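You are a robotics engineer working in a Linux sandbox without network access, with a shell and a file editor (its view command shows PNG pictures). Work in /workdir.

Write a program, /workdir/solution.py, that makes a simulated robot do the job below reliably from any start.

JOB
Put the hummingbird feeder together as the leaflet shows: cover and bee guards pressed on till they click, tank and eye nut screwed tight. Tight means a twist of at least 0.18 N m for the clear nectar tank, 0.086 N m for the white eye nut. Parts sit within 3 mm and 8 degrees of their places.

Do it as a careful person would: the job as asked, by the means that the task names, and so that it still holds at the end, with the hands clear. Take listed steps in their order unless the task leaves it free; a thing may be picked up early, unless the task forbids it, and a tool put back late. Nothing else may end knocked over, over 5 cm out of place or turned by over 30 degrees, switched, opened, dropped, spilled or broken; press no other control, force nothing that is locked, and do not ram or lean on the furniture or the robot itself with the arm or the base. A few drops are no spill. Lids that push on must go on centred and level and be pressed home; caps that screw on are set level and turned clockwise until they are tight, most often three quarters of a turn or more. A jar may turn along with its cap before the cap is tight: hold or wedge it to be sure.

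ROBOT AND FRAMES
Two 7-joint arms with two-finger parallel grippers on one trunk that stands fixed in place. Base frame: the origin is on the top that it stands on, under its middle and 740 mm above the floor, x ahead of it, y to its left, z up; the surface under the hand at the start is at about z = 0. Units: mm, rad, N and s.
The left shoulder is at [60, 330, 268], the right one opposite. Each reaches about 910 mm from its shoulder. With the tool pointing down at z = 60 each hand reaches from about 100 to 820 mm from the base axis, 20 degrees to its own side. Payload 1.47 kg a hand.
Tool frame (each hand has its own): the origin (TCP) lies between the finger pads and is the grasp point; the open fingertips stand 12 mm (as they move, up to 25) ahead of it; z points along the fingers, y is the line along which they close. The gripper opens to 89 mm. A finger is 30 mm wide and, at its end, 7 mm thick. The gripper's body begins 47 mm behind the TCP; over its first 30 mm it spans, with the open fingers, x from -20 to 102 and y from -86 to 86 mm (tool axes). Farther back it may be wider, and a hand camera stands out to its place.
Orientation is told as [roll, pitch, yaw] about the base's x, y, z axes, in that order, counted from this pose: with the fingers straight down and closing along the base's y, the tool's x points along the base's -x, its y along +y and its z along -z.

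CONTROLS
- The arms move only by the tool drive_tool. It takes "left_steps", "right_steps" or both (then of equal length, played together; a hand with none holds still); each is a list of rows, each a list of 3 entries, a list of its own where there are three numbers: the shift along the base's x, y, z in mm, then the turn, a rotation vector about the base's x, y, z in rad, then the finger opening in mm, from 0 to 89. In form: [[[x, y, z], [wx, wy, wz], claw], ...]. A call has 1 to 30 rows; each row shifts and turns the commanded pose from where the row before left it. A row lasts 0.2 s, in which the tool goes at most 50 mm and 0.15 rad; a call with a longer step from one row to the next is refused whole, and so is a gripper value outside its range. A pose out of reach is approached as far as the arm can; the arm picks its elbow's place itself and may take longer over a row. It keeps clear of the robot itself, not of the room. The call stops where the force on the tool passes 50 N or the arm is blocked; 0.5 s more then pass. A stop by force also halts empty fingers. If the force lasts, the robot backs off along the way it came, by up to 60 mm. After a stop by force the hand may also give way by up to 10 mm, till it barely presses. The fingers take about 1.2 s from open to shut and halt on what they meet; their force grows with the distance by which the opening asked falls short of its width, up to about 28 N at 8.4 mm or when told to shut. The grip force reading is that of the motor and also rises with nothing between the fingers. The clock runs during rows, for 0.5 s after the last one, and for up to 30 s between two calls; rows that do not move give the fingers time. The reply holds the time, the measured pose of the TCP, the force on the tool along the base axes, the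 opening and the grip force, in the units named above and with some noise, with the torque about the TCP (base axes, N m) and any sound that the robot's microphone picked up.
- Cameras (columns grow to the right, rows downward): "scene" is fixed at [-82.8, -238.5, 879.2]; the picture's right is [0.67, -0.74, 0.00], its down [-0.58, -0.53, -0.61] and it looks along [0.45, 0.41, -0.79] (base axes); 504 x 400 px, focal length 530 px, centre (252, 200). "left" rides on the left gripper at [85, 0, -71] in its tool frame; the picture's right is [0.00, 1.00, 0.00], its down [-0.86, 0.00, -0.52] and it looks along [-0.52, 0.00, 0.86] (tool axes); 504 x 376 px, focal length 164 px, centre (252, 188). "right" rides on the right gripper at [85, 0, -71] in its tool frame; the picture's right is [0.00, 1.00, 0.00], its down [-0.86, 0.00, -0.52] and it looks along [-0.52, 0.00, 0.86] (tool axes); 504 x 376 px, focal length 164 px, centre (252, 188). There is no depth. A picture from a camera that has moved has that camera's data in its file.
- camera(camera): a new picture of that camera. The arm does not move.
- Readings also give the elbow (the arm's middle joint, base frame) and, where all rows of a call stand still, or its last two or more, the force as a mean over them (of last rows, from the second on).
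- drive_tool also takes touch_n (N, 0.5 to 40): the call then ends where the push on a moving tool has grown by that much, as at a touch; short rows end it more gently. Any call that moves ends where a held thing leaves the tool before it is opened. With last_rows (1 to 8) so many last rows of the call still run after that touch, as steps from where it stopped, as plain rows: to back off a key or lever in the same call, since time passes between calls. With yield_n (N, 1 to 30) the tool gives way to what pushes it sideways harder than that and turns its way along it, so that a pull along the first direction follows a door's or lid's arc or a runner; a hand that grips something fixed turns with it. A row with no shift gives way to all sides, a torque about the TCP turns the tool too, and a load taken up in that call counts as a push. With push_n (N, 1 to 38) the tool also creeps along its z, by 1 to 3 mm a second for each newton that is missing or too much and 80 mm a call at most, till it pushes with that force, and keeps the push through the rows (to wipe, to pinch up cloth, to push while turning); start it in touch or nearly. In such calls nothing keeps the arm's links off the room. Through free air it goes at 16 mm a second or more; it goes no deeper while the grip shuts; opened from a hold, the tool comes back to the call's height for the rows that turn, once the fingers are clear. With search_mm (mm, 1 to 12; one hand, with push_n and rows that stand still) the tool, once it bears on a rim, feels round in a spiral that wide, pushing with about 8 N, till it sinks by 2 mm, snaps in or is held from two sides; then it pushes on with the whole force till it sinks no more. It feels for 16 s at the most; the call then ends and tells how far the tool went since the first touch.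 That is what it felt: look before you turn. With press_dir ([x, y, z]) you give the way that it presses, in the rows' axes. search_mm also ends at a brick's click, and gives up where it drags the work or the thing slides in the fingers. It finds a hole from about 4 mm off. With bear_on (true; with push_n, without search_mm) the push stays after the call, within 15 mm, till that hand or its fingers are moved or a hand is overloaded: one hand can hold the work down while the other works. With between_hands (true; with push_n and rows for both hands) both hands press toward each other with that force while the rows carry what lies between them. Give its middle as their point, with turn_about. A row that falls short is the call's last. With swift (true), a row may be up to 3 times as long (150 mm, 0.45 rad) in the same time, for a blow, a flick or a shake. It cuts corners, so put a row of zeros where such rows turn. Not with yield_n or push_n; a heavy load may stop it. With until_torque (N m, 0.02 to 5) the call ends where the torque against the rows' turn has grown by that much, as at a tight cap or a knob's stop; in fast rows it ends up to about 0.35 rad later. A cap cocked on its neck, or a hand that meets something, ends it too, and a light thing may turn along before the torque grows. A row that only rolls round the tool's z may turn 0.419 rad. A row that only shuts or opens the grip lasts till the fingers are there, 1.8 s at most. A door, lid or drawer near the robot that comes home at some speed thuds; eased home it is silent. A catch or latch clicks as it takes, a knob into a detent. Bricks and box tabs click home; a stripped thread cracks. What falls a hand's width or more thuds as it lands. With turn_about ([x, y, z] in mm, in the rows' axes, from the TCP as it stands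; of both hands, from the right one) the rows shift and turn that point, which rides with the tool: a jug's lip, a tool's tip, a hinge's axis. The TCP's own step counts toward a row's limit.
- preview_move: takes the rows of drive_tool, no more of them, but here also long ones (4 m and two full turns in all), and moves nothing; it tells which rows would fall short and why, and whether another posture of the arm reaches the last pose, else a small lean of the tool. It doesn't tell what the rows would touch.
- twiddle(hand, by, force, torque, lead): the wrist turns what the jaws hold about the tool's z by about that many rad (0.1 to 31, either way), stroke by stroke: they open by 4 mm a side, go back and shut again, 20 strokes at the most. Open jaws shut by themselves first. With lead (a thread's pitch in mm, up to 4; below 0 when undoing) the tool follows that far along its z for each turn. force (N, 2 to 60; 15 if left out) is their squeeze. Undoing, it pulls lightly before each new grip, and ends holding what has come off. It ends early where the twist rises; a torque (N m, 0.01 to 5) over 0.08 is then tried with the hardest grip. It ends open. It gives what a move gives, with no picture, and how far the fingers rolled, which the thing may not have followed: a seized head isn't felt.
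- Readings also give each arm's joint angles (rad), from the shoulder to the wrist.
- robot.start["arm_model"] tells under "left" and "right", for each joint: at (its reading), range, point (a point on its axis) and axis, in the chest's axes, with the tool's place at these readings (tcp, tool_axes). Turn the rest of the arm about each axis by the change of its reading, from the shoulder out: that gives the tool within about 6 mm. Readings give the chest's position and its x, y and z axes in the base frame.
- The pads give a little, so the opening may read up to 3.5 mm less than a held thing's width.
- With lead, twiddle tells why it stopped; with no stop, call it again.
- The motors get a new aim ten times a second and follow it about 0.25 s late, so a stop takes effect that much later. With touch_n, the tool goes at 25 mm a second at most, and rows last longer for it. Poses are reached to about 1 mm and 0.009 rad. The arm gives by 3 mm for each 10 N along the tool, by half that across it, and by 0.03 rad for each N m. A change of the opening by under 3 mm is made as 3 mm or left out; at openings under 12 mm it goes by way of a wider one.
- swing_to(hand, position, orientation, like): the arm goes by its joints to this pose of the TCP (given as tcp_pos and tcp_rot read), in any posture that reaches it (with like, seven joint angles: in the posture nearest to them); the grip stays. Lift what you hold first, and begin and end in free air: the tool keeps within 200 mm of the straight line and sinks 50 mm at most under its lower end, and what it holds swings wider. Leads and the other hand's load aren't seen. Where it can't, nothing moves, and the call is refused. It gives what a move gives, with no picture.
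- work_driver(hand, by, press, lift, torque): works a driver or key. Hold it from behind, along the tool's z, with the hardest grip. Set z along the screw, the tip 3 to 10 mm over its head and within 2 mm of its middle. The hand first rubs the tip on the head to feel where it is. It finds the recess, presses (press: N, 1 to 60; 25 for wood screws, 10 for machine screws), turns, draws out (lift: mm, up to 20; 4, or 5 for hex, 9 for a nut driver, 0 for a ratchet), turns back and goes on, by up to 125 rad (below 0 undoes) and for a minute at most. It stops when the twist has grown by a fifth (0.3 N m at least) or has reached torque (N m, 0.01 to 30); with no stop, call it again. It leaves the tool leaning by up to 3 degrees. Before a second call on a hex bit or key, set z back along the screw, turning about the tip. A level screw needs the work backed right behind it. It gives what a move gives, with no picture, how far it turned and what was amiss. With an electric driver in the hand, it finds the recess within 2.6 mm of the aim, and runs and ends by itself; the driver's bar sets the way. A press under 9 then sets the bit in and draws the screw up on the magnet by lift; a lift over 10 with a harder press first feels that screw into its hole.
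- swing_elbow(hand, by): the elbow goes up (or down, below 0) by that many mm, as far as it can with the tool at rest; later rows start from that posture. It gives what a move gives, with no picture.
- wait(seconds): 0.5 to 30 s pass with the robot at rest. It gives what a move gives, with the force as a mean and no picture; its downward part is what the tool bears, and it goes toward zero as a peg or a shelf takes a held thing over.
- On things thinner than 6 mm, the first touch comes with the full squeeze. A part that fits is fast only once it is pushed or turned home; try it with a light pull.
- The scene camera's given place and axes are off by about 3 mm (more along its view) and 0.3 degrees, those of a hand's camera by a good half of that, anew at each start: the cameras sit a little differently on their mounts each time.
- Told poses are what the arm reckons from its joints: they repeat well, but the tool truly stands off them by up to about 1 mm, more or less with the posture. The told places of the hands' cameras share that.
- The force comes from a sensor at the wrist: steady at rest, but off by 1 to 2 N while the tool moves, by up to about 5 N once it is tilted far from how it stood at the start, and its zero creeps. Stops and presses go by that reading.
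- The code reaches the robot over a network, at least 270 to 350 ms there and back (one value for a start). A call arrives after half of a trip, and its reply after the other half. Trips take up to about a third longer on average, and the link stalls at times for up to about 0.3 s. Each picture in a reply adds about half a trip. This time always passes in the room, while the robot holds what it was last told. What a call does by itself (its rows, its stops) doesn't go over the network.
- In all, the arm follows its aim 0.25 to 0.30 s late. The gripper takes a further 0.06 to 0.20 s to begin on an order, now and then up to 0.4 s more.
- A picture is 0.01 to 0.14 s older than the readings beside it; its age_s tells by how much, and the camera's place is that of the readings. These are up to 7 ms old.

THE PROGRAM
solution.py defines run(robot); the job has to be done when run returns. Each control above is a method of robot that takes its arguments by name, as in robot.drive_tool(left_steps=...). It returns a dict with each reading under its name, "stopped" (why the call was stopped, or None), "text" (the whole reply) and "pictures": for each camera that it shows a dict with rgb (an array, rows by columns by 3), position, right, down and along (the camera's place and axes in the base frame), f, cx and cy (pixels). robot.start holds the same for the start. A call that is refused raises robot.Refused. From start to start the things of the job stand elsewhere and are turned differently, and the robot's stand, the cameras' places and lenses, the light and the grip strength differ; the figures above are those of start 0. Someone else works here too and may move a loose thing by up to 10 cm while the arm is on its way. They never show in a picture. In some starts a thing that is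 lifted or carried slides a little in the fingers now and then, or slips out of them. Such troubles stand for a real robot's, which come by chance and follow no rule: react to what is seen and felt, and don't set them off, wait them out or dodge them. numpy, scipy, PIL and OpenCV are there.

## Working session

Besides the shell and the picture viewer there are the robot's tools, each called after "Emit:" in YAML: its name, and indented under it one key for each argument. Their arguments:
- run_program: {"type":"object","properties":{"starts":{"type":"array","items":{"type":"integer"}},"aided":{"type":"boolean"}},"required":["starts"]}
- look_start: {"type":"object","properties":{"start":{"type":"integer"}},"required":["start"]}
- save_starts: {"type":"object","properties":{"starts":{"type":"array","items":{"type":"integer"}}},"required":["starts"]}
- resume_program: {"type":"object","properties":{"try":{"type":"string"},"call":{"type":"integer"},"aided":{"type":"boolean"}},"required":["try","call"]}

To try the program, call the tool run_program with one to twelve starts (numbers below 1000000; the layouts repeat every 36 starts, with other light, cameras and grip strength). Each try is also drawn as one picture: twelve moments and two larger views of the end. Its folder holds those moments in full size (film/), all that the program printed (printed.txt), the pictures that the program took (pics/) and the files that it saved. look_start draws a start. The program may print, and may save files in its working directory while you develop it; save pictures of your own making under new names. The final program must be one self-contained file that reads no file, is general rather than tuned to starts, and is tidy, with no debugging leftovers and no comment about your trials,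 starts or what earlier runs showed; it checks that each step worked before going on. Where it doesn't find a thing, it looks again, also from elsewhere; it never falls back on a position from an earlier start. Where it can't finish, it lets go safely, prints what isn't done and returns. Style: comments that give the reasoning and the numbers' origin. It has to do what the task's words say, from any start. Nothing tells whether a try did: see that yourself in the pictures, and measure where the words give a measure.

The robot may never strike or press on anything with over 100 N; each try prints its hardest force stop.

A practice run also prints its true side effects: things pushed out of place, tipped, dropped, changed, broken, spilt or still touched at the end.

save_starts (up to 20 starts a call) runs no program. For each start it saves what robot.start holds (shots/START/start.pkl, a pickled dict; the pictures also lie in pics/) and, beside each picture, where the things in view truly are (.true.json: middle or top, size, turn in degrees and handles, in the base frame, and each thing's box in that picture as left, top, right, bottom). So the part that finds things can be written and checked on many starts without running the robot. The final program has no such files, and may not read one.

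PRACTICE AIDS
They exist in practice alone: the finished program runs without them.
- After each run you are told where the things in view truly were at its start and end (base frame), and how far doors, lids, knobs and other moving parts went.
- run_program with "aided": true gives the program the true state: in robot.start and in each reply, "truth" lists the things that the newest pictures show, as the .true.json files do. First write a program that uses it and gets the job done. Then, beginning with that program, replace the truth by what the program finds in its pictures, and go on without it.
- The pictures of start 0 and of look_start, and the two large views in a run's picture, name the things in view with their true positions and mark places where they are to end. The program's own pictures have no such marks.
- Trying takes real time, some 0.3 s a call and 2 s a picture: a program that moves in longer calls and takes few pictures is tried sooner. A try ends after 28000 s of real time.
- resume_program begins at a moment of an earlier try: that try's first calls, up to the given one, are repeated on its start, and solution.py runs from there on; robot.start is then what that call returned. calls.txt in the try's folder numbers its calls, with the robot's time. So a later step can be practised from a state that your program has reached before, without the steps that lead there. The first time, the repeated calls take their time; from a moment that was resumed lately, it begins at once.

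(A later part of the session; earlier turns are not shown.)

```bash
cd /workdir && cat src/45_scene.py src/50_rig.py
```

```text
# ======================================================================================
# What lies where
# ======================================================================================

ON_TABLE = (5, 5, 1.0, 0.01, 0.01, 0.3)     # how far a lying thing may be off its guessed pose
ANY_WAY = (5, 5, 5, 0.3, 0.3, 0.3)          # the same for one that is propped up on another
BELIEVED, CLEAR = 0.3, 0.5                  # ratings: it is there; its pose is beyond doubt
CLOSE = 280.0                               # a camera this near tells how a small part lies
TABLE_MIDDLE = np.array([350.0, 0, 0])      # of what the two arms reach
PROBES = np.array([(1, 0, 0), (-1, 0, 0), (0, 1, 0), (0, -1, 0), (0, 0, 0.5)])
ALL_WAYS = [unit(d) for d in itertools.product((-1, 0, 1), repeat=3) if any(d)]


class Chart:
    """A square of the table seen from above; each place is taken mostly from the nearest picture."""

    def __init__(self, pictures, leaflet, centre, half, cell, z=10.0):
        self.pictures, self.cell = pictures, cell
        ticks = np.arange(-half, half, cell)
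        x, y = np.meshgrid(centre[0] + ticks, centre[1] + ticks)
        self.places = np.stack([x, y, np.full(x.shape, z)], -1)
        self.pixels = [p.project(self.places).astype(np.float32) for p in pictures]
        self.weights = [sample(p.open_view(leaflet), uv)
                        * (500 / np.linalg.norm(self.places - p.eye, axis=-1)) ** 4
                        for p, uv in zip(pictures, self.pixels)]

    def of(self, image):
        """The chart of image(picture). Where no picture is within about a metre it fades to 0."""
        return (sum(sample(image(p), uv) * w for p, uv, w in zip(self.pictures, self.pixels, self.weights))
                / np.maximum(sum(self.weights), 0.1))

    def patches(self, mask):
        """The connected patches of a mask, each as the places that it covers."""
        count, labels = cv2.connectedComponents(mask.astype(np.uint8))
        places, labels = self.places[labels > 0], labels[labels > 0]
        return [places[labels == k] for k in range(1, count)]


class Scene:
    """The things on the table, kept up to date from the pictures."""

    def __init__(self):
        self.things, self.leaflet = [], None
        self.log = []
        self.table = None
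        self.hints = []             # (colour, place) of patches that no thing accounts for

    def loose(self, kind):
        return [t for t in self.things if t.kind is kind and t.seat is None]

    def missing(self):
        have = [t.kind for t in self.things]
        have += [BASIN, COVER] * have.count(BOWL)
        return [kind for kind in KINDS if have.count(kind) < kind.count]

    def chart_table(self, pictures):
        """The leaflet stands square on the table. From the place before it, the table goes on in
        each direction till there is a row with hardly any grey in it."""
        X = pose(TABLE_MIDDLE) if self.leaflet is None else self.leaflet @ pose((-250, 0, 0))
        for _ in range(2):      # the second time the pictures know which grey is the table's
            chart = Chart(pictures, self.leaflet, X[:3, 3], 1200, 10.0)
            grey = chart.of(lambda p: p.share("table")) > 0.6
            xy = apply(inv(X), chart.places)[..., :2]
            # Parts and the arms' feet can cover two thirds of a short row, and half of a long one.
            low, high = np.array([-350.0, -250]), np.array([450.0, 250])
            for k, least in ((1, 0.15), (0, 0.33)):
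                band = (xy[..., 1 - k] > low[1 - k]) & (xy[..., 1 - k] < high[1 - k])
                rows = np.round(xy[..., k][band] / 12).astype(int) + 150
                share = np.bincount(rows, grey[band], 301) / (np.bincount(rows, None, 301) + 1)
                bare = np.nonzero(share < least)[0] - 150
                low[k], high[k] = 12 * (bare[bare < 0].max() + 1), 12 * (bare[bare >= 0].min() - 1)
            self.table = Table(X, low, high)
            for picture in pictures:
                picture.table = self.table
                picture.cache = {key: image for key, image in picture.cache.items() if key[0] == "open"}

    def on_table(self, place, margin):
        """Whether a place is that far from the table's edge and from the leaflet."""
        if self.table.inside(place) < margin:
            return False
        if self.leaflet is not None:
            x, y, _ = apply(inv(self.leaflet), place)
            if x > 15 - margin and abs(y) < 205 + margin:
                return False
        return True

    def views(self, points, pictures, others):
        """The nearest pictures in which most of the points are in plain sight."""
        out, middle = [], points.mean(0)
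        for picture in sorted(pictures, key=lambda p: norm(p.eye - middle)):
            if len(out) == 3 or (len(out) == 2 and norm(picture.eye - middle) > 1.5 * norm(out[0].eye - middle)):
                break
            seen = sample(picture.open_view(self.leaflet), picture.project(points)[None])[0] > 0.5
            for t in others:
                if (t.middle[2] > middle[2] + 15
                        and segment_distances(picture.eye, middle, t.middle[None])[0] < t.kind.radius):
                    seen &= picture.depth(t.kind.mesh, t.X, points - picture.eye) > 0.9
            if seen.mean() > 0.5:
                out.append(picture)
        return out

    def masks(self, kind, near, pictures, others):
        """Each picture with the pixels that show neither the robot nor another known thing."""
        out = []
        for picture in pictures:
            mask = picture.open_view(self.leaflet)
            for t in others:
                if norm(t.middle - near) < t.kind.radius + kind.radius + 60:
                    shown = 1 if t.kind.colour == kind.colour else picture.share(t.kind.colour)
                    mask = mask * (1 - picture.silhouette([t], 0) * shown)
            out.append((picture, mask))
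        return out

    def rate(self, kind, X, pictures, others, spread=ON_TABLE):
        """Fits a pose and rates it, 0 to 1, by its overlap with its colour and the edges found."""
        X, found = fit(kind, X, pictures, spread, (3, 2, 1.5), others=others)
        thing = Thing(kind, X)
        masks = self.masks(kind, thing.middle, pictures, others)
        overlap = match(kind, [X], thing.middle, 0, masks)[0][0]
        thing.rating = found * overlap
        thing.range = min(norm(p.eye - thing.middle) for p in pictures)
        low = apply(X, kind.hull)[:, 2].min()
        if abs(low) < 4:        # heights are seen less exactly than that; it lies on the table
            thing.X = shifted(X, -low * EZ)
        if low > 2.5 and spread is ON_TABLE:        # it can hardly float, so it may lie otherwise
            thing.rating -= 0.05
        thing.marks = (round(overlap, 2), round(found, 2), len(pictures))
        return thing

    def best_of(self, kind, guesses, near, reach, pictures, others, spread=ON_TABLE):
        """Fits the best matching guess for each way of lying, and the next best others that
        differ from those; gives their ratings."""
        ranked = match(kind, guesses, near, reach, self.masks(kind, near, pictures, others))
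        good = [X for score, X in ranked if score >= max(0.25, 0.8 * ranked[0][0])]
        tried = list({kind.lie_of(X)[0]: X for X in good[::-1]}.values())
        for X in good:
            if len(tried) < 4 and all(kind.turn_between(X, Y) > 0.4 for Y in tried):
                tried.append(X)
        return [self.rate(kind, X, pictures, others, spread) for X in tried]

    def identify(self, kind, near, reach, pictures, others):
        """The thing of that kind that explains the pictures best within reach of a point."""
        guesses = guesses_for(kind, near)
        near = apply(guesses[-1], kind.middle)
        views = self.views(near + 0.5 * kind.radius * PROBES, pictures, others)
        if not views:
            return None
        found = self.best_of(kind, guesses, near, reach, views, others)
        if (kind.radius < 35 and len(views) > 1 and norm(views[0].eye - near) < CLOSE
                and all(t.rating < CLEAR for t in found)):
            found += self.propped_up(kind, near, reach, views, others)
        # From afar, where they can't be told apart, the usual way of lying is the likelier.
        return max(found, key=lambda t: t.rating + 0.1 * (t.range > CLOSE and kind.lie_of(t.X)[0] == 0),
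                   default=None)

    def standing_tank(self, near, pictures):
        """A standing tank is so tall that its patch on the chart lies far from its foot, which is
        where charts at several heights agree. It stands on the table or 5 mm higher, in the block."""
        charts = [Chart(pictures, self.leaflet, near, 200, 4.0, z) for z in (40, 75, 110)]
        white = np.min([chart.of(lambda p: p.share("white")) for chart in charts], 0)
        x, y, _ = charts[0].places.reshape(-1, 3)[cv2.blur(white, (9, 9)).argmax()]
        X = pose((x, y, 3))
        near = apply(X, TANK.middle)
        views = self.views(near + 0.5 * TANK.radius * PROBES, pictures, self.things)
        return self.best_of(TANK, [X], near, 20, views, self.things, (5, 5, 3, 0.02, 0.02, 0.01)) if views else []

    def stand_tank(self):
        """Its foot is hard to see, so the height of a standing tank is taken from what it is on."""
        for tank in self.loose(TANK):
            if tank.X[2, 2] > 0.99 and tank.X[2, 3] < 10:
                held = any(norm((t.middle - tank.middle)[:2]) < 20 for t in self.loose(BLOCK))
                tank.X = shifted(tank.X, (5 * held - tank.X[2, 3]) * EZ)

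    def propped_up(self, kind, near, reach, views, others):
        """Tries all ways of lying, at the height where the views' patches of colour coincide."""
        best, masks = (0.0, near), self.masks(kind, near, views, others)
        images = [p.share(kind.colour) * mask for p, mask in masks]
        for z in np.arange(6, 60, 3.0):
            chart = Chart(views, self.leaflet, near, kind.radius + 15, 1.5, z)
            both = np.min([sample(image, uv) for image, uv in zip(images, chart.pixels)], 0)
            if both.sum() > best[0]:
                best = (both.sum(), np.tensordot(both, chart.places, 2) / both.sum())
        if best[0] < 20:
            return []
        guesses = [shifted(X, best[1] - apply(X, kind.middle))
                   for X in guesses_for(kind, near, kind.lies + ALL_WAYS)]
        found = self.best_of(kind, guesses, best[1], min(reach, 10), views, others, ANY_WAY)
        for thing in found:
            thing.rating -= 0.05        # more freedom fits a little better in any case
        return found

    def confirm(self, thing, pictures, anew=False):
        """Measures a known thing again if the pictures are good enough; forgets it if it is gone."""
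        kind, others = thing.kind, [t for t in self.things if t is not thing]
        views = self.views(thing.middle + 0.5 * kind.radius * PROBES, pictures, others)
        if not views:
            return
        distance = norm(views[0].eye - thing.middle)
        masks = self.masks(kind, thing.middle, views, others)
        if not anew and (len(views) < 2 or distance > 0.8 * thing.range):
            if distance > 450 or match(kind, [thing.X], thing.middle, 3, masks)[0][0] > 0.25:
                return
        lying = kind.lie_of(thing.X)[1] < 0.1
        found = [self.rate(kind, thing.X, views, others, ON_TABLE if lying else ANY_WAY)]
        if anew or thing.range > CLOSE or found[0].rating < max(CLEAR, 0.85 * thing.rating):
            found.append(self.identify(kind, thing.middle, 10, views, others))
        best = max((t for t in found if t is not None), key=lambda t: t.rating)
        if best.rating < BELIEVED:
            self.things.remove(thing)
        else:
            thing.X, thing.rating, thing.range = best.X, best.rating, best.range
            thing.marks = best.marks

    def seeds(self, colour, chart):
        """(Middle, radius) of the patches of a colour that no known thing accounts for."""
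        known = [t for t in self.things if t.kind.colour == colour or "wood" == colour
                 or (t.kind.colour, colour) == ("wood", "white")]
        mask = chart.of(lambda p: p.share(colour) * (1 - p.silhouette(known, 2))) > 0.35
        mask = cv2.morphologyEx(mask.astype(np.uint8), cv2.MORPH_CLOSE, np.ones((3, 3), np.uint8))
        least = 0.3 * min(kind.radius for kind in KINDS if kind.colour == colour)
        seeds = [(patch.mean(0), chart.cell * math.sqrt(len(patch) / PI)) for patch in chart.patches(mask)]
        return [(near, size) for near, size in seeds if least < size < 130 and self.on_table(near, 12)]

    def search(self, colour, chart):
        """Adds the things that the patches of one colour show; gives how many."""
        found, before = [], len(self.things)
        for near, size in self.seeds(colour, chart):
            self.hints.append((colour, near))
            found += [self.identify(kind, near, 6 + size, chart.pictures, self.things) for kind in KINDS
                      if kind.colour == colour and 0.2 * kind.radius < size < 2 * kind.radius + 3]
            if colour in ("white", "wood") and size > 12 and TANK in self.missing():
                found += self.standing_tank(near, chart.pictures)
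        # Parts in the feeder are no loose ones, even where it has turned unseen.
        seated = [t for t in self.things if t.seat is not None]
        found = [t for t in found if t is not None and sum(s.kind is t.kind for s in seated) < t.kind.count
                 and all(norm((s.middle - t.middle)[:2]) > 15 for s in seated if s.kind is t.kind)]
        self.log += found

        def belief(thing):      # one too many of a kind needs better proof
            return thing.rating - 0.2 * (thing.kind not in self.missing())

        while found and belief(max(found, key=belief)) > BELIEVED:
            best = max(found, key=belief)
            self.things.append(best)
            found = [t for t in found if norm((t.middle - best.middle)[:2])
                     > 0.5 * (t.kind.radius + best.kind.radius)]
        return len(self.things) - before

    def update(self, pictures, centre, half, target=None):
        """Checks the loose things round a place against the pictures and looks for new ones."""
        for thing in sorted(self.things, key=lambda t: t is not target):
            if (thing.seat is None and thing.kind is not BOWL
                    and norm((thing.middle - centre)[:2]) < half + thing.kind.radius):
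                self.confirm(thing, pictures, thing is target)
        chart = Chart(pictures, self.leaflet, centre, half, 1.5 if half < 300 else 3.0)
        for _ in range(3):      # things that touch make one patch and come to light in turn
            self.hints = []
            if not sum([self.search(c, chart) for c in ("wood", "red", "white", "green", "yellow")]):
                break
        self.stand_tank()


# ======================================================================================
# The robot's controls
# ======================================================================================

ROW_MM, ROW_RAD, ROWS = 48.0, 0.145, 30      # just under drive_tool's limits


class Rig:
    """Sends calls to the robot and keeps the newest readings."""

    def __init__(self, robot):
        self.robot, self.reply = robot, dict(robot.start)
        self.arms = {hand: Arm(robot.start, hand) for hand in HANDS}
        self.mounts = {hand: np.zeros(6) for hand in HANDS}
        self.asked = {hand: float(robot.start[hand + "_opening"]) for hand in HANDS}
        self.sounds = []

    def call(self, control, **arguments):
        self.reply.update(getattr(self.robot, control)(**arguments))
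        self.sounds += re.findall(r"heard: (.*)", self.reply["text"])
        return self.reply

    def read(self, hand, name):
        return np.array(self.reply[hand + "_" + name], float)

    def tool(self, hand):
        return pose(self.read(hand, "tcp_pos"),
                    Rotation.from_euler("xyz", self.read(hand, "tcp_rot")).as_matrix() @ DOWN)

    def joints(self, hand):
        return self.read(hand, "joint angles")

    def opening(self, hand):
        return float(self.read(hand, "opening"))

    def shapes(self, hand=None):
        """The robot as balls, without the hand that looks."""
        return np.concatenate([MAST] + [with_cables(arm.balls(self.joints(h)))[(LINK_OF < 5) | (h != hand)]
                                        for h, arm in self.arms.items()])

    def picture(self, hand, shot=None):
        shot = shot or self.call("camera", camera=hand)["pictures"][hand]
        return Picture(shot, self.shapes(hand), self.tool(hand), self.opening(hand), self.mounts[hand])

    def rows(self, hand, poses, mm=ROW_MM, rad=ROW_RAD, start=None):
        """The rows that lead through the poses, from start or else from the measured pose."""
        out, at = [], self.tool(hand) if start is None else start
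        for T in poses:
            shift, turn = T[:3, 3] - at[:3, 3], rotvec(T[:3, :3] @ at[:3, :3].T)
            n = max(1, math.ceil(norm(shift) / mm), math.ceil(norm(turn) / rad))
            out += [[(shift / n).tolist(), (turn / n).tolist(), self.asked[hand]]] * n
            at = T
        return out

    def slide(self, hand, by, count):
        return [[(np.asarray(by, float) / count).tolist(), [0, 0, 0], self.asked[hand]] for _ in range(count)]

    def still(self, hand, count):
        return self.slide(hand, (0, 0, 0), count)

    def in_reach(self, hand, rows):
        try:
            return "fall short" not in self.call("preview_move", **{hand + "_steps": rows})["text"]
        except self.robot.Refused:
            return False

    def play(self, hand, rows, **options):
        """Runs rows; gives the reason if they were stopped."""
        for first in range(0, len(rows), ROWS):
            stopped = self.call("drive_tool", **{hand + "_steps": rows[first:first + ROWS]},
                                **options)["stopped"]
            if stopped:
                return stopped
        return None

    def drive(self, hand, poses, mm=ROW_MM, rad=ROW_RAD, **options):
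        return self.play(hand, self.rows(hand, poses, mm, rad), **options)

    def stand(self, hand, count, **options):
        return self.play(hand, self.still(hand, count), **options)

    def fingers(self, hand, opening):
        self.asked[hand] = float(np.clip(opening, 0, 89))
        self.stand(hand, 1)

    def settle_at(self, hand, T, within=0.45):
        """A move ends up to 1 mm off, by chance; it is repeated till it ends nearer."""
        for _ in range(4):
            at = self.tool(hand)
            off = (at - T)[:3, 3]
            if norm(off[:2]) < within and abs(off[2]) < 1.2 and norm(rotvec(inv(T) @ at)) < 0.015:
                return
            self.drive(hand, [T])

    def twist(self, hand):
        """The torque about the vertical on the resting tool: the mean of the last reading and a
        new one, each good to 0.01 N m."""
        last = self.read(hand, "ft_torque")[2]
        return float(last + self.call("wait", seconds=0.5)[hand + "_ft_torque"][2]) / 2
```

```bash
cd /workdir && cat src/70_move.py src/75_look.py
```

```text
# ======================================================================================
# Moving about
# ======================================================================================

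class Trouble(Exception):
    """A step has not worked. It may be tried again after a new look."""


class Load:
    """A part in a hand. G: the tool's pose in the part's frame. origin: where it lay."""

    def __init__(self, hand, kind, G, width, origin):
        self.hand, self.kind, self.G, self.width, self.origin = hand, kind, G, width, origin
        self.slid = False       # whether it has been seen to move between the pads
        self.weight = 0.0       # the upward force read just before it was lowered to its seat


HIGH = 350.0        # a tool at this height clears the leaflet (265 mm) and the finished feeder


class Mover:
    """Takes the hands from place to place, one at a time while the other waits aside."""

    def __init__(self, robot):
        self.rig, self.scene = Rig(robot), Scene()
        self.load = None            # the Load while a part is held
        self.aside = set()          # the hands that are parked
        self.bumps = 0              # moves that were stopped by a force
        self.lost = None            # a place where things have to be looked at anew

    def room(self, hand, without=None, now=False):
        """The room with the other arm as it stands now, or else as it will stand once parked."""
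        rig, idle = self.rig, other(hand)
        q = rig.joints(idle)
        if not now and idle not in self.aside:
            q = next((rig.arms[idle].posture(T) for T in self.parking_places(idle)), q)
        return Room(rig.arms[hand], np.r_[MAST, rig.arms[idle].balls(q)],
                    [t for t in self.scene.things if t is not without], self.scene.leaflet)

    def state(self, hand):
        """The opening that the fingers have or are going to, and the hand's load."""
        load = self.load if self.load is not None and self.load.hand == hand else None
        return max(self.rig.asked[hand], self.rig.opening(hand)), load

    def holds(self):
        """The pads give, so the opening may read 3.5 mm less than the part is wide."""
        return self.rig.opening(self.load.hand) > max(self.load.width - 5, 1.2)

    def move(self, hand, poses, **options):
        """A drive that has to arrive."""
        stopped = self.rig.drive(hand, poses, **options)
        self.check_arrival(hand, poses[-1], stopped)

    def check_arrival(self, hand, goal, stopped):
        if self.state(hand)[1] is not None and not self.holds():
            raise Trouble(f"the {self.load.kind.name} has slipped out")
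        # The arm may still be on its way, or have been sprung by a push when it set out.
        for again in (lambda: self.rig.stand(hand, 3), lambda: self.rig.drive(hand, [goal], mm=4)):
            if not stopped and 3 < norm((goal - self.rig.tool(hand))[:3, 3]) < 20:
                stopped = again()
        off = inv(goal) @ self.rig.tool(hand)
        if "force" in (stopped or ""):
            self.bumps, self.lost = self.bumps + 1, self.rig.tool(hand)[:3, 3]
        if stopped or norm(off[:3, 3]) > 4 or norm(rotvec(off)) > 0.06:
            raise Trouble(f"the {hand} hand did not arrive ({stopped or 'out of reach'})")

    def rise(self, hand, z):
        T = self.rig.tool(hand)
        if T[2, 3] < z - 2:
            self.rig.drive(hand, [shifted(T, (z - T[2, 3]) * EZ)])

    def elbow_up(self, hand):
        rig = self.rig
        if not rig.arms[hand].is_up(rig.joints(hand), 24 * DEG):
            rig.call("swing_elbow", hand=hand, by=400)

    def right_posture(self, hand):
        """Brings the arm into the postures that the planning counts on, by its joints if need be.
        Such a swing may sink by 50 mm and stray by 200 mm, so it is made high up."""
        rig, arm = self.rig, self.rig.arms[hand]
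        self.elbow_up(hand)
        if arm.is_up(rig.joints(hand), 45 * DEG):
            return
        azimuth, radius, _, roll, *_ = arm.polar(rig.tool(hand))
        if not self.follow_route(hand, arm.pose_at(azimuth, np.clip(radius, 330, 550), HIGH + 90, roll)):
            self.rise(hand, HIGH + 90)
        room = self.room(hand, now=True)
        poses = [arm.pose_at(arm.side * a * DEG, 380, HIGH + 90) for a in (0, 30, -30, 60)]
        for T in sorted(poses, key=lambda T: -min(room.behind(T[:3, 3]), 250)):
            try:
                rig.call("swing_to", hand=hand, position=T[:3, 3].tolist(), like=arm.posture(T).tolist(),
                         orientation=Rotation.from_matrix(T[:3, :3] @ DOWN).as_euler("xyz").tolist())
                return
            except rig.robot.Refused:
                continue

    def get_ready(self):
        """Lifts both hands and turns their last joints away from the ends of their range."""
        for hand in HANDS:
            self.rise(hand, HIGH)
            arm = self.rig.arms[hand]
            at = arm.polar(self.rig.tool(hand), self.rig.joints(hand))
            self.rig.drive(hand, [arm.pose_at(*at[:3], np.clip(at[3], -1.8, 1.8))])
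            self.right_posture(hand)

    def parking_places(self, hand):
        """High up, and as far from the other arm as the railing allows."""
        arm = self.rig.arms[hand]
        room = Room(arm, MAST, [], self.scene.leaflet)
        for azimuth, radius in itertools.product((60, 85, 110, 135, 35, 15, 0, -15), (400, 330, 270)):
            T = arm.pose_at(arm.side * azimuth * DEG, radius, HIGH)
            if room.allows(T, 89.0):
                yield T

    def step_aside(self, hand):
        if hand not in self.aside:
            self.right_posture(hand)
            if any(self.follow_route(hand, T) for T in itertools.islice(self.parking_places(hand), 5)):
                self.aside.add(hand)

    def visit(self, hand, goal, opening=None):
        """Takes a hand to a pose, where empty fingers get that opening; False if there is no way."""
        self.step_aside(other(hand))
        self.aside.discard(hand)
        self.right_posture(hand)
        return self.follow_route(hand, goal, opening if self.state(hand)[1] is None else None)

    def can_look_from(self, room, hand, T):
        """Empty fingers are opened wide for a picture."""
        opening, load = self.state(hand)
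        return room.allows(T, 89.0 if load is None else opening, load)

    def travel(self, hand, goal):
        if not self.visit(hand, goal):
            raise Trouble(f"there is no free way for the {hand} hand")

    def follow_route(self, hand, goal, opening=None):
        """Takes the first free way that the robot's own preview passes; False if there is none."""
        rig = self.rig
        router = Router(self.room(hand, now=True), rig.tool(hand), rig.joints(hand), goal, *self.state(hand))
        for legs in router.ways():
            stride = max(2, math.ceil(sum(map(len, legs)) / (ROWS - len(legs))))
            rows = rig.rows(hand, [T for leg in legs for T in leg[::-stride][::-1]], np.inf, np.inf)
            if len(rows) > 1 and not rig.in_reach(hand, rows):
                continue
            rows, at = [], None
            for leg in legs:        # a still row at each corner keeps the arm from cutting it
                rows += rig.still(hand, int(at is not None)) + rig.rows(hand, leg, start=at)
                at = leg[-1]
            if opening not in (None, rig.asked[hand]):
                rig.asked[hand] = opening
                rows += rig.still(hand, 1)
            self.check_arrival(hand, goal, rig.play(hand, rows))
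            self.elbow_up(hand)
            return True
        return False


# ======================================================================================
# Looking
# ======================================================================================

# Azimuth from the shoulder (degrees, toward the arm's own side), radius and outward lean. The
# upright views cover the table up to the arm's foot, the leaning ones all that it can reach.
SURVEY = ((55, 380, 0), (55, 540, 0.5), (5, 540, 0.5), (5, 380, 0), (-45, 380, 0), (-45, 540, 0.5))


class Watcher(Mover):
    """Takes the hand cameras to where they see what is needed."""

    def __init__(self, robot):
        super().__init__(robot)
        self.feeder = None          # the covered basin, once the cover is on
        self.calibrated = set()
        self.tries = 0              # since the last part was fitted; each looks from another side

    def picture(self, hand):
        picture = self.rig.picture(hand)
        picture.table = self.scene.table
        load = self.state(hand)[1]
        if load is not None:
            picture.own.append((load.kind.mesh, picture.tool @ inv(load.G)))
        return picture

    def follow_load(self, pictures):
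        """Sees whether the part has slid or pivoted between the pads, and follows it if so."""
        load, kind = self.load, self.load.kind
        views, X = [p.in_hand() for p in pictures[-2:]], inv(load.G)
        stays = fit(kind, X, views, (0.3, 0.3, 0.5, 0.01, 0.01, 0.01), (1.5,))[1]
        Y, found = fit(kind, X, views, (2, 0.3, 5, 0.01, 0.15, 0.02), (8, 5, 3, 2, 1.5))
        # Along the line of sight the fit is unsure, so only what moves in the picture counts.
        moved = np.linalg.norm(views[0].project(apply(Y, kind.cloud)) - views[0].project(apply(X, kind.cloud)), axis=1).mean()
        self.note("held", kind.name, apply(Y, kind.middle) - apply(X, kind.middle),
                  rotvec(Y @ inv(X)) / DEG, "moved", moved, "found", stays, found)
        if moved > 3 and found > max(0.5, stays + 0.2):
            self.note("SLIP")
            load.G, load.slid = inv(Y), True
            for picture in pictures:
                picture.own[1] = (kind.mesh, picture.tool @ Y)

    def note(self, *words):
        pass

    def find_leaflet(self):
        rig, shots = self.rig, self.rig.robot.start["pictures"]
        pictures = [rig.picture(hand, shots[hand]) for hand in HANDS]
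        self.scene.leaflet = find_leaflet(pictures + [Picture(shots["scene"], rig.shapes())])

    def survey(self, turn=0.0):
        """Looks the whole table over with both hands, then closer wherever a patch is in doubt."""
        scene, pictures = self.scene, []
        for hand in HANDS:
            arm = self.rig.arms[hand]
            for azimuth, radius, lean in SURVEY:
                for z, less in itertools.product((300, HIGH), (0, 70, 140)):
                    T = arm.pose_at(arm.side * azimuth * DEG + turn, radius - less, z, 0, 0, -lean)
                    if self.can_look_from(self.room(hand), hand, T):
                        if self.visit(hand, T, 89.0):
                            pictures.append(self.picture(hand))
                        break
        if scene.leaflet is None:
            scene.leaflet = find_leaflet(pictures)
        scene.chart_table(pictures)
        scene.update(pictures, TABLE_MIDDLE, 900)
        for colour, near in list(scene.hints):
            if any(kind.colour == colour for kind in scene.missing()):
                self.look_round(near)

    def viewpoints(self, hand, near, clear, like, others):
        """Pairs of tool poses from which the camera sees a place from two sides, the TCP at least
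        `clear` away from it. The first is nearly over it. The second has it between the fingers,
        if possible with the tool turned like the pose given."""
        room, arm, load = self.room(hand), self.rig.arms[hand], self.state(hand)[1]
        clouds = [apply(t.X, t.kind.cloud) for t in others if t.middle[2] > near[2] + 15]

        def serves(T):
            eye = apply(T, CAMERA)
            if not (all(segment_distances(eye, near, cloud).min() > 3 for cloud in clouds)
                    and self.can_look_from(room, hand, T)):
                return False
            balls = np.r_[room.fixed, with_cables(arm.balls(arm.posture(T)))[LINK_OF < 4]]
            return (segment_distances(eye, near, balls[:, :3]) > balls[:, 3] + 5).all()

        leans = [(0, 0)] + [size * level(a * PI / 4)[1::-1] for size in (-0.4, -0.8)
                            for a in (0, 4, 1, -1, 2, -2, 3, -3)]
        turns = [arm.pose_at(heading(near - arm.shoulder), 0, 0, roll, *lean)[:3, :3]
                 for lean in leans for roll in np.roll((0, 1.5, -1.5, 2.6, -2.6), 1 - self.tries)]
        ways = [] if like is None else [(more, like[:3, :3]) for more in (0, 25, 60)]
        for more, R in ways + list(itertools.product((0, 60, 130, 230), turns)):
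            T = backed(pose(near, R), clear + more)
            flat = rot(align(R[:, 2], -EZ)) @ R
            offsets = [(-85, 0), (-60, 60), (-60, -60), (0, 75), (0, -75)]
            if load is not None and load.kind.radius > 35:     # a wide load hides what is under it
                T, offsets = shifted(T, flat @ (-95, 0, 0)), [(0, 70), (0, -70)]
            if serves(T):
                yield from itertools.islice(((U, T) for U in (shifted(T, flat @ (x, y, 0)) for x, y in offsets)
                                             if serves(U)), 1)

    def look(self, hand, near, size, clear, like=None, past=()):
        """Two or more close pictures that show a place of that size; past: things that may hide it."""
        pictures, others = [], [t for t in self.scene.things if t not in past]
        for pair in itertools.islice(self.viewpoints(hand, near, clear, like, others), 6):
            pictures += [self.picture(hand) for T in pair if self.visit(hand, T, 89.0)]
            if len(self.scene.views(near + 0.5 * size * PROBES, pictures, others)) > 1:
                if self.state(hand)[1] is not None:
                    self.follow_load(pictures)
                return pictures
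        raise Trouble(f"the {hand} hand can't get a view")

    def look_round(self, near):
        """Brings what is known round a place up to date, with whichever hand gets there."""
        clear = 240 if TANK in self.scene.missing() else 130      # it may stand there, 175 mm tall
        near = near * (1, 1, 0) + 10 * EZ
        past = [t for t in self.scene.things if norm((t.middle - near)[:2]) < t.kind.radius + 15]
        for hand in sorted(HANDS, key=lambda h: abs(norm(near - self.rig.arms[h].shoulder) - 520)):
            try:
                self.scene.update(self.look(hand, near, 20, clear, past=past), near, 220)
                return
            except Trouble:
                continue

    def inspect(self, hand, thing, like=None):
        """Measures a loose thing from close by; forgets it if it is no longer there."""
        top = apply(thing.X, thing.kind.hull)[:, 2].max()
        clear = max(top - thing.middle[2] + 55, 1.3 * thing.kind.radius)
        pictures = self.look(hand, thing.middle, thing.kind.radius, clear, like, [thing])
        self.scene.update(pictures, thing.middle, 180, thing)

    def calibrate(self, hand, thing):
        """A camera sits up to 3 mm off its told place. That error turns with the hand while the
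        basin stays, so pictures from all round it tell the two apart."""
        arm, pictures = self.rig.arms[hand], []
        near = thing.middle
        top = max(apply(t.X, t.kind.hull)[:, 2].max() for t in self.feeder_parts() + [thing])
        for roll, back in ((-2.4, 0), (-1.2, 75), (0, 0), (1.2, 75), (2.4, 0)):
            for z in top + np.array([80, 130, 200]):
                T = pose((near[0], near[1], z), arm.pose_at(heading(near - arm.shoulder), 0, 0, roll)[:3, :3])
                T = T @ pose((-back, 0, 0))
                if self.room(hand).allows(T, 89):
                    if self.visit(hand, T, 89.0):
                        pictures.append(self.picture(hand))
                    break
        others = [t for t in self.scene.things if t is not thing]
        mount, X = self.rig.mounts[hand], upright(thing.X, COVER_SEAT * (thing.kind is BOWL))
        for reaches in ((8, 6, 4), (3, 2, 1.5)):
            X, found = fit(thing.kind, X, pictures, (5, 5, 0.3, 0.002, 0.002, 0.1), reaches, None, others, mount)
        self.note("mount", hand, mount * (1, 1, 1, 1000, 1000, 1000), found, len(pictures), X)
        if len(pictures) < 3 or found < 0.6:
            mount[:] = 0
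            raise Trouble(f"the {hand} camera could not be calibrated")
        self.calibrated.add(hand)

    def feeder_parts(self):
        return [t for t in self.scene.things if t.seat is not None or t is self.feeder]

    def set_feeder(self, X):
        self.feeder.X = X
        for thing in self.scene.things:
            if thing.seat is not None:
                thing.X = X @ thing.seat

    def landmark(self):
        """The part by which the feeder is found: the cover, till the hat hides it."""
        return next((t for t in self.feeder_parts() if t.kind is HAT), self.feeder)

    def measure_feeder(self, pictures):
        """Finds the feeder again, since pushing drags it. Gives whether it was found."""
        scene, parts, mark = self.scene, self.feeder_parts(), self.landmark()
        others = [t for t in scene.things if t is not mark and (t not in parts or mark is self.feeder)]
        spread = (4, 4, 1.0, 0.003, 0.003, 0.1) if mark is self.feeder else (4, 4, 2, 0.03, 0.03, 0.001)
        X, found = fit(mark.kind, mark.X, pictures, spread, others=others)
        self.note("feeder", mark.kind.name, X, found)
        if found < 0.65:
            near = mark.middle
            guesses = [turned(mark.X, a * EZ, near) for a in np.arange(-45, 45, 6 if mark.kind.fold else 90) * DEG * bool(mark.kind.fold)]
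            loose = [t for t in others if t not in parts]
            for _, Y in match(mark.kind, guesses, near, 120, scene.masks(mark.kind, near, pictures, loose))[:3]:
                shift = Y @ inv(mark.X)
                moved = [Thing(t.kind, shift @ t.X) for t in others if t in parts]
                Y, better = fit(mark.kind, Y, pictures, spread, others=loose + moved)
                if better > found:
                    X, found = Y, better
            self.note("feeder again", X, found)
        if found < 0.5:
            return False
        if mark is self.feeder:
            self.set_feeder(upright(X, COVER_SEAT))
        else:       # what matters then is the stem, which the hat's hub is round
            hub = (0, 0, 30)
            self.set_feeder(shifted(self.feeder.X, (apply(X, hub) - apply(mark.X, hub)) * (1, 1, 0)))
        return True
```

```bash
cd /workdir && sed -n 1,340p src/80_job.py
```

```text
# ======================================================================================
# The job
# ======================================================================================

class Step:
    """One picture of the leaflet. seats: the part's poses on the cover. entry, lean: see Seat.
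    proud: a part that first bears higher than this over its seat has missed the hole.
    press: the most (N) that it is pressed with in the grip to make it click.
    torque (N m), pitch: how tight it has to be screwed, and on what thread."""

    def __init__(self, kind, seats, entry, proud=3.5, lean=25 * DEG, press=0, torque=0.0, pitch=0.0):
        self.kind, self.seats, self.entry, self.proud, self.lean = kind, seats, entry, proud, lean
        self.press, self.torque, self.pitch = press, torque, pitch


def four_seats(radius, z):
    return [spin(EZ, k * PI / 2) @ pose((radius, 0, z)) for k in range(4)]


# Heights are those at which the parts come to rest. Both threads are 9 mm long.
STEPS = [Step(COVER, [np.eye(4)], 10, 6, lean=40 * DEG, press=48),
         Step(PERCH, four_seats(SOCKET_AT, DECK), 13, lean=32 * DEG),
         Step(FLOWER, four_seats(TUBE_AT, DECK), 20),
         Step(GUARD, four_seats(TUBE_AT, DECK + 11.2), 9, press=22),
         Step(TANK, [pose(DECK * EZ)], 20, 12.5, torque=0.18, pitch=4.0),
         Step(HAT, [pose((DECK + TANK_TOP - 14) * EZ)], 61),
         Step(MOAT, [pose((DECK + TANK_TOP + 16) * EZ)], 33),
         Step(NUT, [pose((DECK + TANK_TOP + 38) * EZ)], 12, 12.5, torque=0.086, pitch=1.5)]
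THREAD = 9.0

# The finished feeder's outline from above, perches included.
FOOTPRINT = np.concatenate([COVER.cloud] + [apply(S, PERCH.cloud) for S in STEPS[1].seats])[:, :2]
FOOTPRINT = FOOTPRINT[np.linalg.norm(FOOTPRINT, axis=1) > 64]
FOOTPRINT = FOOTPRINT[np.unique(np.round(FOOTPRINT / 3), axis=0, return_index=True)[1]]


def beside_feeder(thing, X):
    """How far, seen from above, a thing lies from the finished feeder with its cover at X."""
    cloud = apply(inv(X) @ thing.X, thing.kind.cloud)[:, :2]
    return float(cKDTree(FOOTPRINT).query(cloud)[0].min())


def attempt(work, *arguments):
    """Whatever goes wrong in a piece of work, be it a refused call, leaves room for a new try."""
    try:
        work(*arguments)
    except Exception as trouble:
        print(f"Trouble: {trouble}.")


class Builder(Watcher):
    """Puts the feeder together."""

    def __init__(self, robot):
        super().__init__(robot)
        self.barred = []        # tool poses at which a grip has failed
        self.detours = 0        # how often the next part has been set down on its way
        self.yaw = 0.0          # that the cover is to get
        self.doubts = []        # what is fitted but not as it should be
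        self.held_back = np.zeros(3)        # the sum of the shifts made under the present push

    # ---- What to do next -------------------------------------------------------------

    def base(self):
        """The basin, with or without its cover."""
        return self.feeder or self.find(BASIN)[0]

    def cover_pose(self):
        if self.feeder is not None:
            return self.feeder.X
        return pose(self.base().X[:3, 3] + COVER_SEAT * EZ, rot(EZ * self.yaw))

    def find(self, kind):
        """The loose parts of a kind, the best seen first; looks the table over if none is known."""
        for turn in (0.0, 0.35, -0.35):
            if self.scene.loose(kind):
                break
            self.survey(turn)
        if not self.scene.loose(kind):
            raise Trouble(f"no {kind.name} is to be found")
        return sorted(self.scene.loose(kind), key=lambda t: -t.rating)

    def free_seats(self, step):
        if step.kind is COVER:
            return [] if self.feeder else step.seats
        taken = [t.seat for t in self.feeder_parts() if t.kind is step.kind]
        return [S for S in step.seats if all(norm((S - T)[:3, 3]) > 10 for T in taken)]

    def seats(self, step):
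        X = self.cover_pose()
        return [Seat(step.kind, X @ S, step.entry, step.lean, step.torque > 0) for S in self.free_seats(step)]

    def strain(self, hand, points):
        """By how much places lie outside the ring in which an arm works most freely."""
        radius = np.linalg.norm((points - self.rig.arms[hand].shoulder)[..., :2], axis=-1)
        return np.maximum(np.abs(radius - 450) - 100, 0)

    def fitters(self):
        """The hand that reaches the feeder best, and the other if it does nearly as well."""
        strains = {hand: self.strain(hand, self.base().middle) for hand in HANDS}
        hands = sorted(HANDS, key=strains.get)
        return hands[:1 + int(strains[hands[1]] < strains[hands[0]] + 50)]

    def spots(self, kind, hand, count, without=None):
        """Free places on the table that this hand reaches, as does a hand that reaches the feeder."""
        scene, feeder = self.scene, self.base().middle
        x, y = (a.ravel() for a in np.meshgrid(np.arange(100, 800, 20.0), np.arange(-800, 800, 20.0)))
        places = np.c_[x, y, 0 * x]
        size = kind.radius if kind is not TANK else 30
        free = np.linalg.norm(places - feeder * (1, 1, 0), axis=1) - 130
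        for thing in scene.things:
            if thing is not without:
                free = np.minimum(free, box_distances(thing.kind.box, apply(inv(thing.X), places))[0])
        for foot in [arm.shoulder * (1, 1, 0) for arm in self.rig.arms.values()] + [np.zeros(3)]:
            free = np.minimum(free, np.linalg.norm(places - foot, axis=1) - 200)
        strain = self.strain(hand, places) + self.strain(self.fitters()[0], places)
        cost = np.maximum(size + 90 - free, 0) + 0.5 * strain + 0.05 * np.linalg.norm(places - feeder, axis=1)
        out = []
        for margin, k in itertools.product((70, 25), np.argsort(cost)):     # from the table's edge
            if len(out) == count:
                break
            if (free[k] > size + 12 and scene.on_table(places[k], size + margin)
                    and all(norm(places[k] - p) > 70 for p in out)):
                out.append(places[k])
        return out

    def plan(self, thing, goals_for, hands=HANDS):
        """The cheapest plan of either hand; goals_for(hand) gives the goals."""
        best = None
        for hand in hands:
            goals = goals_for(hand)
            plan = goals and Planner(self.room(hand, thing), hand, thing.kind).plan(thing.X, goals, self.barred)
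            if plan:
                plan.cost += 0.2 * (hand in self.aside) + 0.3 * (hand not in self.calibrated)
                best = plan if best is None or plan.cost < best.cost else best
        return best

    def plan_aside(self, thing, hands=HANDS):
        """A plan to a free place, lying as it is best fitted from, or else a step toward that."""
        kind, best = thing.kind, None
        now = kind.lie_of(thing.X)[0]
        lies = sorted(range(len(kind.lies)), key=lambda k: (k > 0, k == now, -kind.lies[k] @ kind.lies[0]))
        for count in (3, 10):
            for k in lies:
                plan = self.plan(thing, lambda hand: [Spot(kind, kind.lies[k], xy)
                                                      for xy in self.spots(kind, hand, count, thing)], hands)
                if plan:
                    # Taking it once more will cost about 3.5. A mere change of place helps once.
                    plan.cost += (k > 0) * (3.5 + (k == now) * (20 if thing.moved else 6))
                    best = plan if best is None or plan.cost < best.cost else best
                if best and best.cost < 6:
                    return best
            if best:
                break
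        return best

    def plan_for(self, thing, step, hands=HANDS):
        """Straight to a seat, unless that is awkward and setting the part down first is not."""
        direct = None
        if step:        # where setting it down hasn't brought it to a fitter, either hand will do
            for some in [self.fitters(), HANDS][:1 + thing.moved]:
                direct = direct or self.plan(thing, lambda _: self.seats(step), [h for h in some if h in hands])
        if direct and direct.cost < 3 + self.tries:
            return direct
        aside = self.plan_aside(thing, hands)
        return aside if not direct or (aside and aside.cost + 1 < direct.cost) else direct

    # ---- Taking and letting go -------------------------------------------------------

    def fetch(self, kind, step, only=None):
        """Takes a part of that kind, for the step's seats if it can be, else for a free place.
        Gives the plan; None if the only part that was wanted has gone."""
        thing, looked = only, {}
        for _ in range(8):
            if thing in self.scene.things and (thing is only or thing in looked):
                things = [thing]
            elif only is not None:
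                return None
            else:       # those nearest to the feeder would be in the way later
                things = self.find(kind)[:kind.count]
                things.sort(key=lambda t: norm(t.middle - self.base().middle))
            # The hand that has just looked at it has the first say.
            plans = ((t, looked.get(t) in HANDS and self.plan_for(t, step, [looked[t]]) or self.plan_for(t, step))
                     for t in things)
            thing, plan = next(((t, p) for t, p in plans if p), (things[0], None))
            self.note("plan", kind.name, thing.X, plan)
            if plan is None:
                if looked.get(thing) == "afresh":
                    return self.fetch_neighbour(thing, step)
                # Its pose may be mistaken, and the grips that failed may have done so for that.
                looked[thing], thing.range, self.barred = "afresh", np.inf, []
                self.look_round(thing.middle)
            elif isinstance(plan.goal, Seat) and plan.hand not in self.calibrated:
                self.calibrate(plan.hand, self.base())
            elif looked.get(thing) == plan.hand:
                self.take(thing, plan)
                return plan
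            else:
                before = thing.middle
                self.inspect(plan.hand, thing, plan.pick)
                looked[thing] = plan.hand if norm(thing.middle - before) < 25 else None
        raise Trouble(f"the {kind.name} could not be taken")

    def fetch_neighbour(self, thing, step):
        """Where the hand can't get at a part, it clears away the nearest other one."""
        def distance(t):
            return box_distances(t.kind.box, apply(inv(t.X), thing.middle[None]))[0, 0]

        near = [t for kind in PARTS[1:] for t in self.scene.loose(kind) if t is not thing and distance(t) < 130]
        neighbour = step and next((t for t in sorted(near, key=distance) if self.plan_aside(t)), None)
        if not neighbour:
            raise Trouble(f"there is no way to take the {thing.kind.name}")
        return self.fetch(neighbour.kind, None, neighbour)

    def stand_off(self, kind, G, width):
        """How far back along its fingers the hand is free of a part that it holds at G."""
        nearest = apply(inv(G), kind.hull)[:, 2].min()
        return float(np.clip(tip_z(open_for(width)) - nearest + 6, 12, 45))

    def take(self, thing, plan):
        rig, hand, kind = self.rig, plan.hand, thing.kind
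        rig.fingers(hand, open_for(plan.width))
        before = backed(plan.pick, self.stand_off(kind, plan.G, plan.width))
        if not self.visit(hand, before) or not rig.in_reach(hand, rig.rows(hand, [plan.pick, plan.lifted])):
            self.barred.append(plan.pick)
            raise Trouble(f"the {hand} hand can't get at the {kind.name}")
        rig.settle_at(hand, before)
        thing.range = np.inf        # from here on it may have been disturbed
        stopped = rig.drive(hand, [plan.pick], mm=4, touch_n=5)
        if not stopped:
            rig.settle_at(hand, plan.pick, 0.6)
            rig.fingers(hand, 0)
        if stopped or not -4 < rig.opening(hand) - plan.width < 2:
            self.barred.append(plan.pick)
            rig.fingers(hand, open_for(plan.width))
            rig.drive(hand, [before])
            raise Trouble(f"the grip on the {kind.name} failed")
        # The pads centre the part and square it up; what is left of the hand's error stays.
        off = (inv(plan.pick) @ rig.tool(hand))[:3, 3]
        self.load = Load(hand, kind, plan.G @ pose(off * (1, 0, 1)), plan.width, thing.X)
        self.scene.things.remove(thing)
        self.move(hand, [plan.lifted], mm=11)

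    def let_go(self):
        """Opens the fingers a little and draws them back; gives the part as it was left."""
        rig, load, self.load = self.rig, self.load, None
        thing = Thing(load.kind, rig.tool(load.hand) @ inv(load.G))
        thing.moved = True
        self.scene.things.append(thing)
        rig.fingers(load.hand, open_for(load.width))
        back = backed(rig.tool(load.hand), self.stand_off(load.kind, load.G, load.width))
        rig.drive(load.hand, [back], mm=15)
        return thing

    def lower(self, T, below, force):
        """Sinks till it bears with that force, at most so far below pose T; False if it doesn't."""
        rig, hand = self.rig, self.load.hand
        at = rig.tool(hand)
        stopped = rig.drive(hand, [shifted(at, (T[2, 3] - below - at[2, 3]) * EZ)], mm=1.5, touch_n=force)
        if stopped and "force on the tool changed" not in stopped:
            raise Trouble(f"setting the {self.load.kind.name} down was stopped ({stopped})")
        return bool(stopped)

    def bring_over(self, T, height):
        above = shifted(T, height * EZ)
        self.travel(self.load.hand, above)
        self.rig.settle_at(self.load.hand, above)

    def rest_for(self, goals, like):
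        """The best pose for the load at one of the goals; of equals, the one most like a pose."""
        load = self.load
        planner = Planner(self.room(load.hand), load.hand, load.kind, 0.0)
        rests = [planner.best_rest(goal, load.G, load.width, like=like) + (goal,) for goal in goals]
        cost, rest, goal = min(rests, key=lambda r: r[0], default=(np.inf, None, None))
        return rest, goal

    def free_rest(self):
        """Where the load can be left: lying as well as this grip allows, or else where it lay."""
        load, kind = self.load, self.load.kind
        places = self.spots(kind, load.hand, 8)
        lies = sorted(kind.lies, key=lambda d: Spot(kind, d, (0, 0)).lean(load.G) - (d is kind.lies[0]))
        back = [Seat(kind, load.origin, LIFT, twins=False)]
        for goals in [[Spot(kind, d, xy) for xy in places] for d in lies] + [back]:
            rest, goal = self.rest_for(goals, None)
            if rest is not None:
                return rest, goal
        raise Trouble(f"there is no place for the {kind.name}")

    def put_down(self, plan=None):
        """Sets the load down, once a look has shown that the place is still free."""
        load, kind = self.load, self.load.kind
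        for attempt in range(3):
            rest, goal = self.free_rest() if attempt or plan is None else (plan.rest, plan.goal)
            near, T = apply(rest, kind.middle), rest @ load.G
            pictures = self.look(load.hand, near * (1, 1, 0), 20, T[2, 3] + 60, T)
            self.scene.update(pictures, near, 150)
            rest, goal = self.rest_for([goal], rest)
            if rest is not None and (isinstance(goal, Seat) or self.room(load.hand).gap(rest, kind.box) > 5):
                drop = apply(rest, kind.hull)[:, 2].min()
                self.bring_over(rest @ load.G, goal.entry)
                self.lower(rest @ load.G, 0 if drop > 0.2 else 5, 3)
                return self.let_go()
        raise Trouble(f"the {kind.name} could not be set down")

    # ---- Fitting ---------------------------------------------------------------------

    def measure_base(self, hand, like, height):
        """Looks at the feeder from that TCP height, and follows it if it has been moved."""
        for _ in range(3):
            base = self.base()
            mark = self.landmark() or base
            near = mark.middle
            pictures = self.look(hand, near, mark.kind.radius, height - near[2], like, self.feeder_parts() + [base])
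            if self.feeder is None:
                self.scene.update(pictures, near, 200, base)
                found = bool(self.scene.loose(BASIN))
            else:
                found = self.measure_feeder(pictures)
                if found:
                    self.scene.update(pictures, self.feeder.middle, 170)
            if found and norm((self.base().middle - near)[:2]) < 25:
                return pictures
        raise Trouble("the feeder is not to be found")

    def fit_on(self, step, plan):
        """Takes the load to its seat and makes it fast; where it won't go in, puts it down."""
        rig, load, hand, rest = self.rig, self.load, plan.hand, plan.rest
        for _ in range(3):
            before, T = self.cover_pose(), rest @ load.G
            self.measure_base(hand, T, T[2, 3] + step.entry + 35)
            rest, seat = self.rest_for(self.seats(step), self.cover_pose() @ inv(before) @ rest)
            if rest is None or (load.slid and step.torque and self.tries < 6):
                break
            T = rest @ load.G
            self.bring_over(T, step.entry + 6)
            rig.sounds.clear()
            load.weight = rig.read(hand, "contact_force")[2]
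            if (self.slide_in(step, T) or self.caught()) and self.make_fast(step, rest):
```

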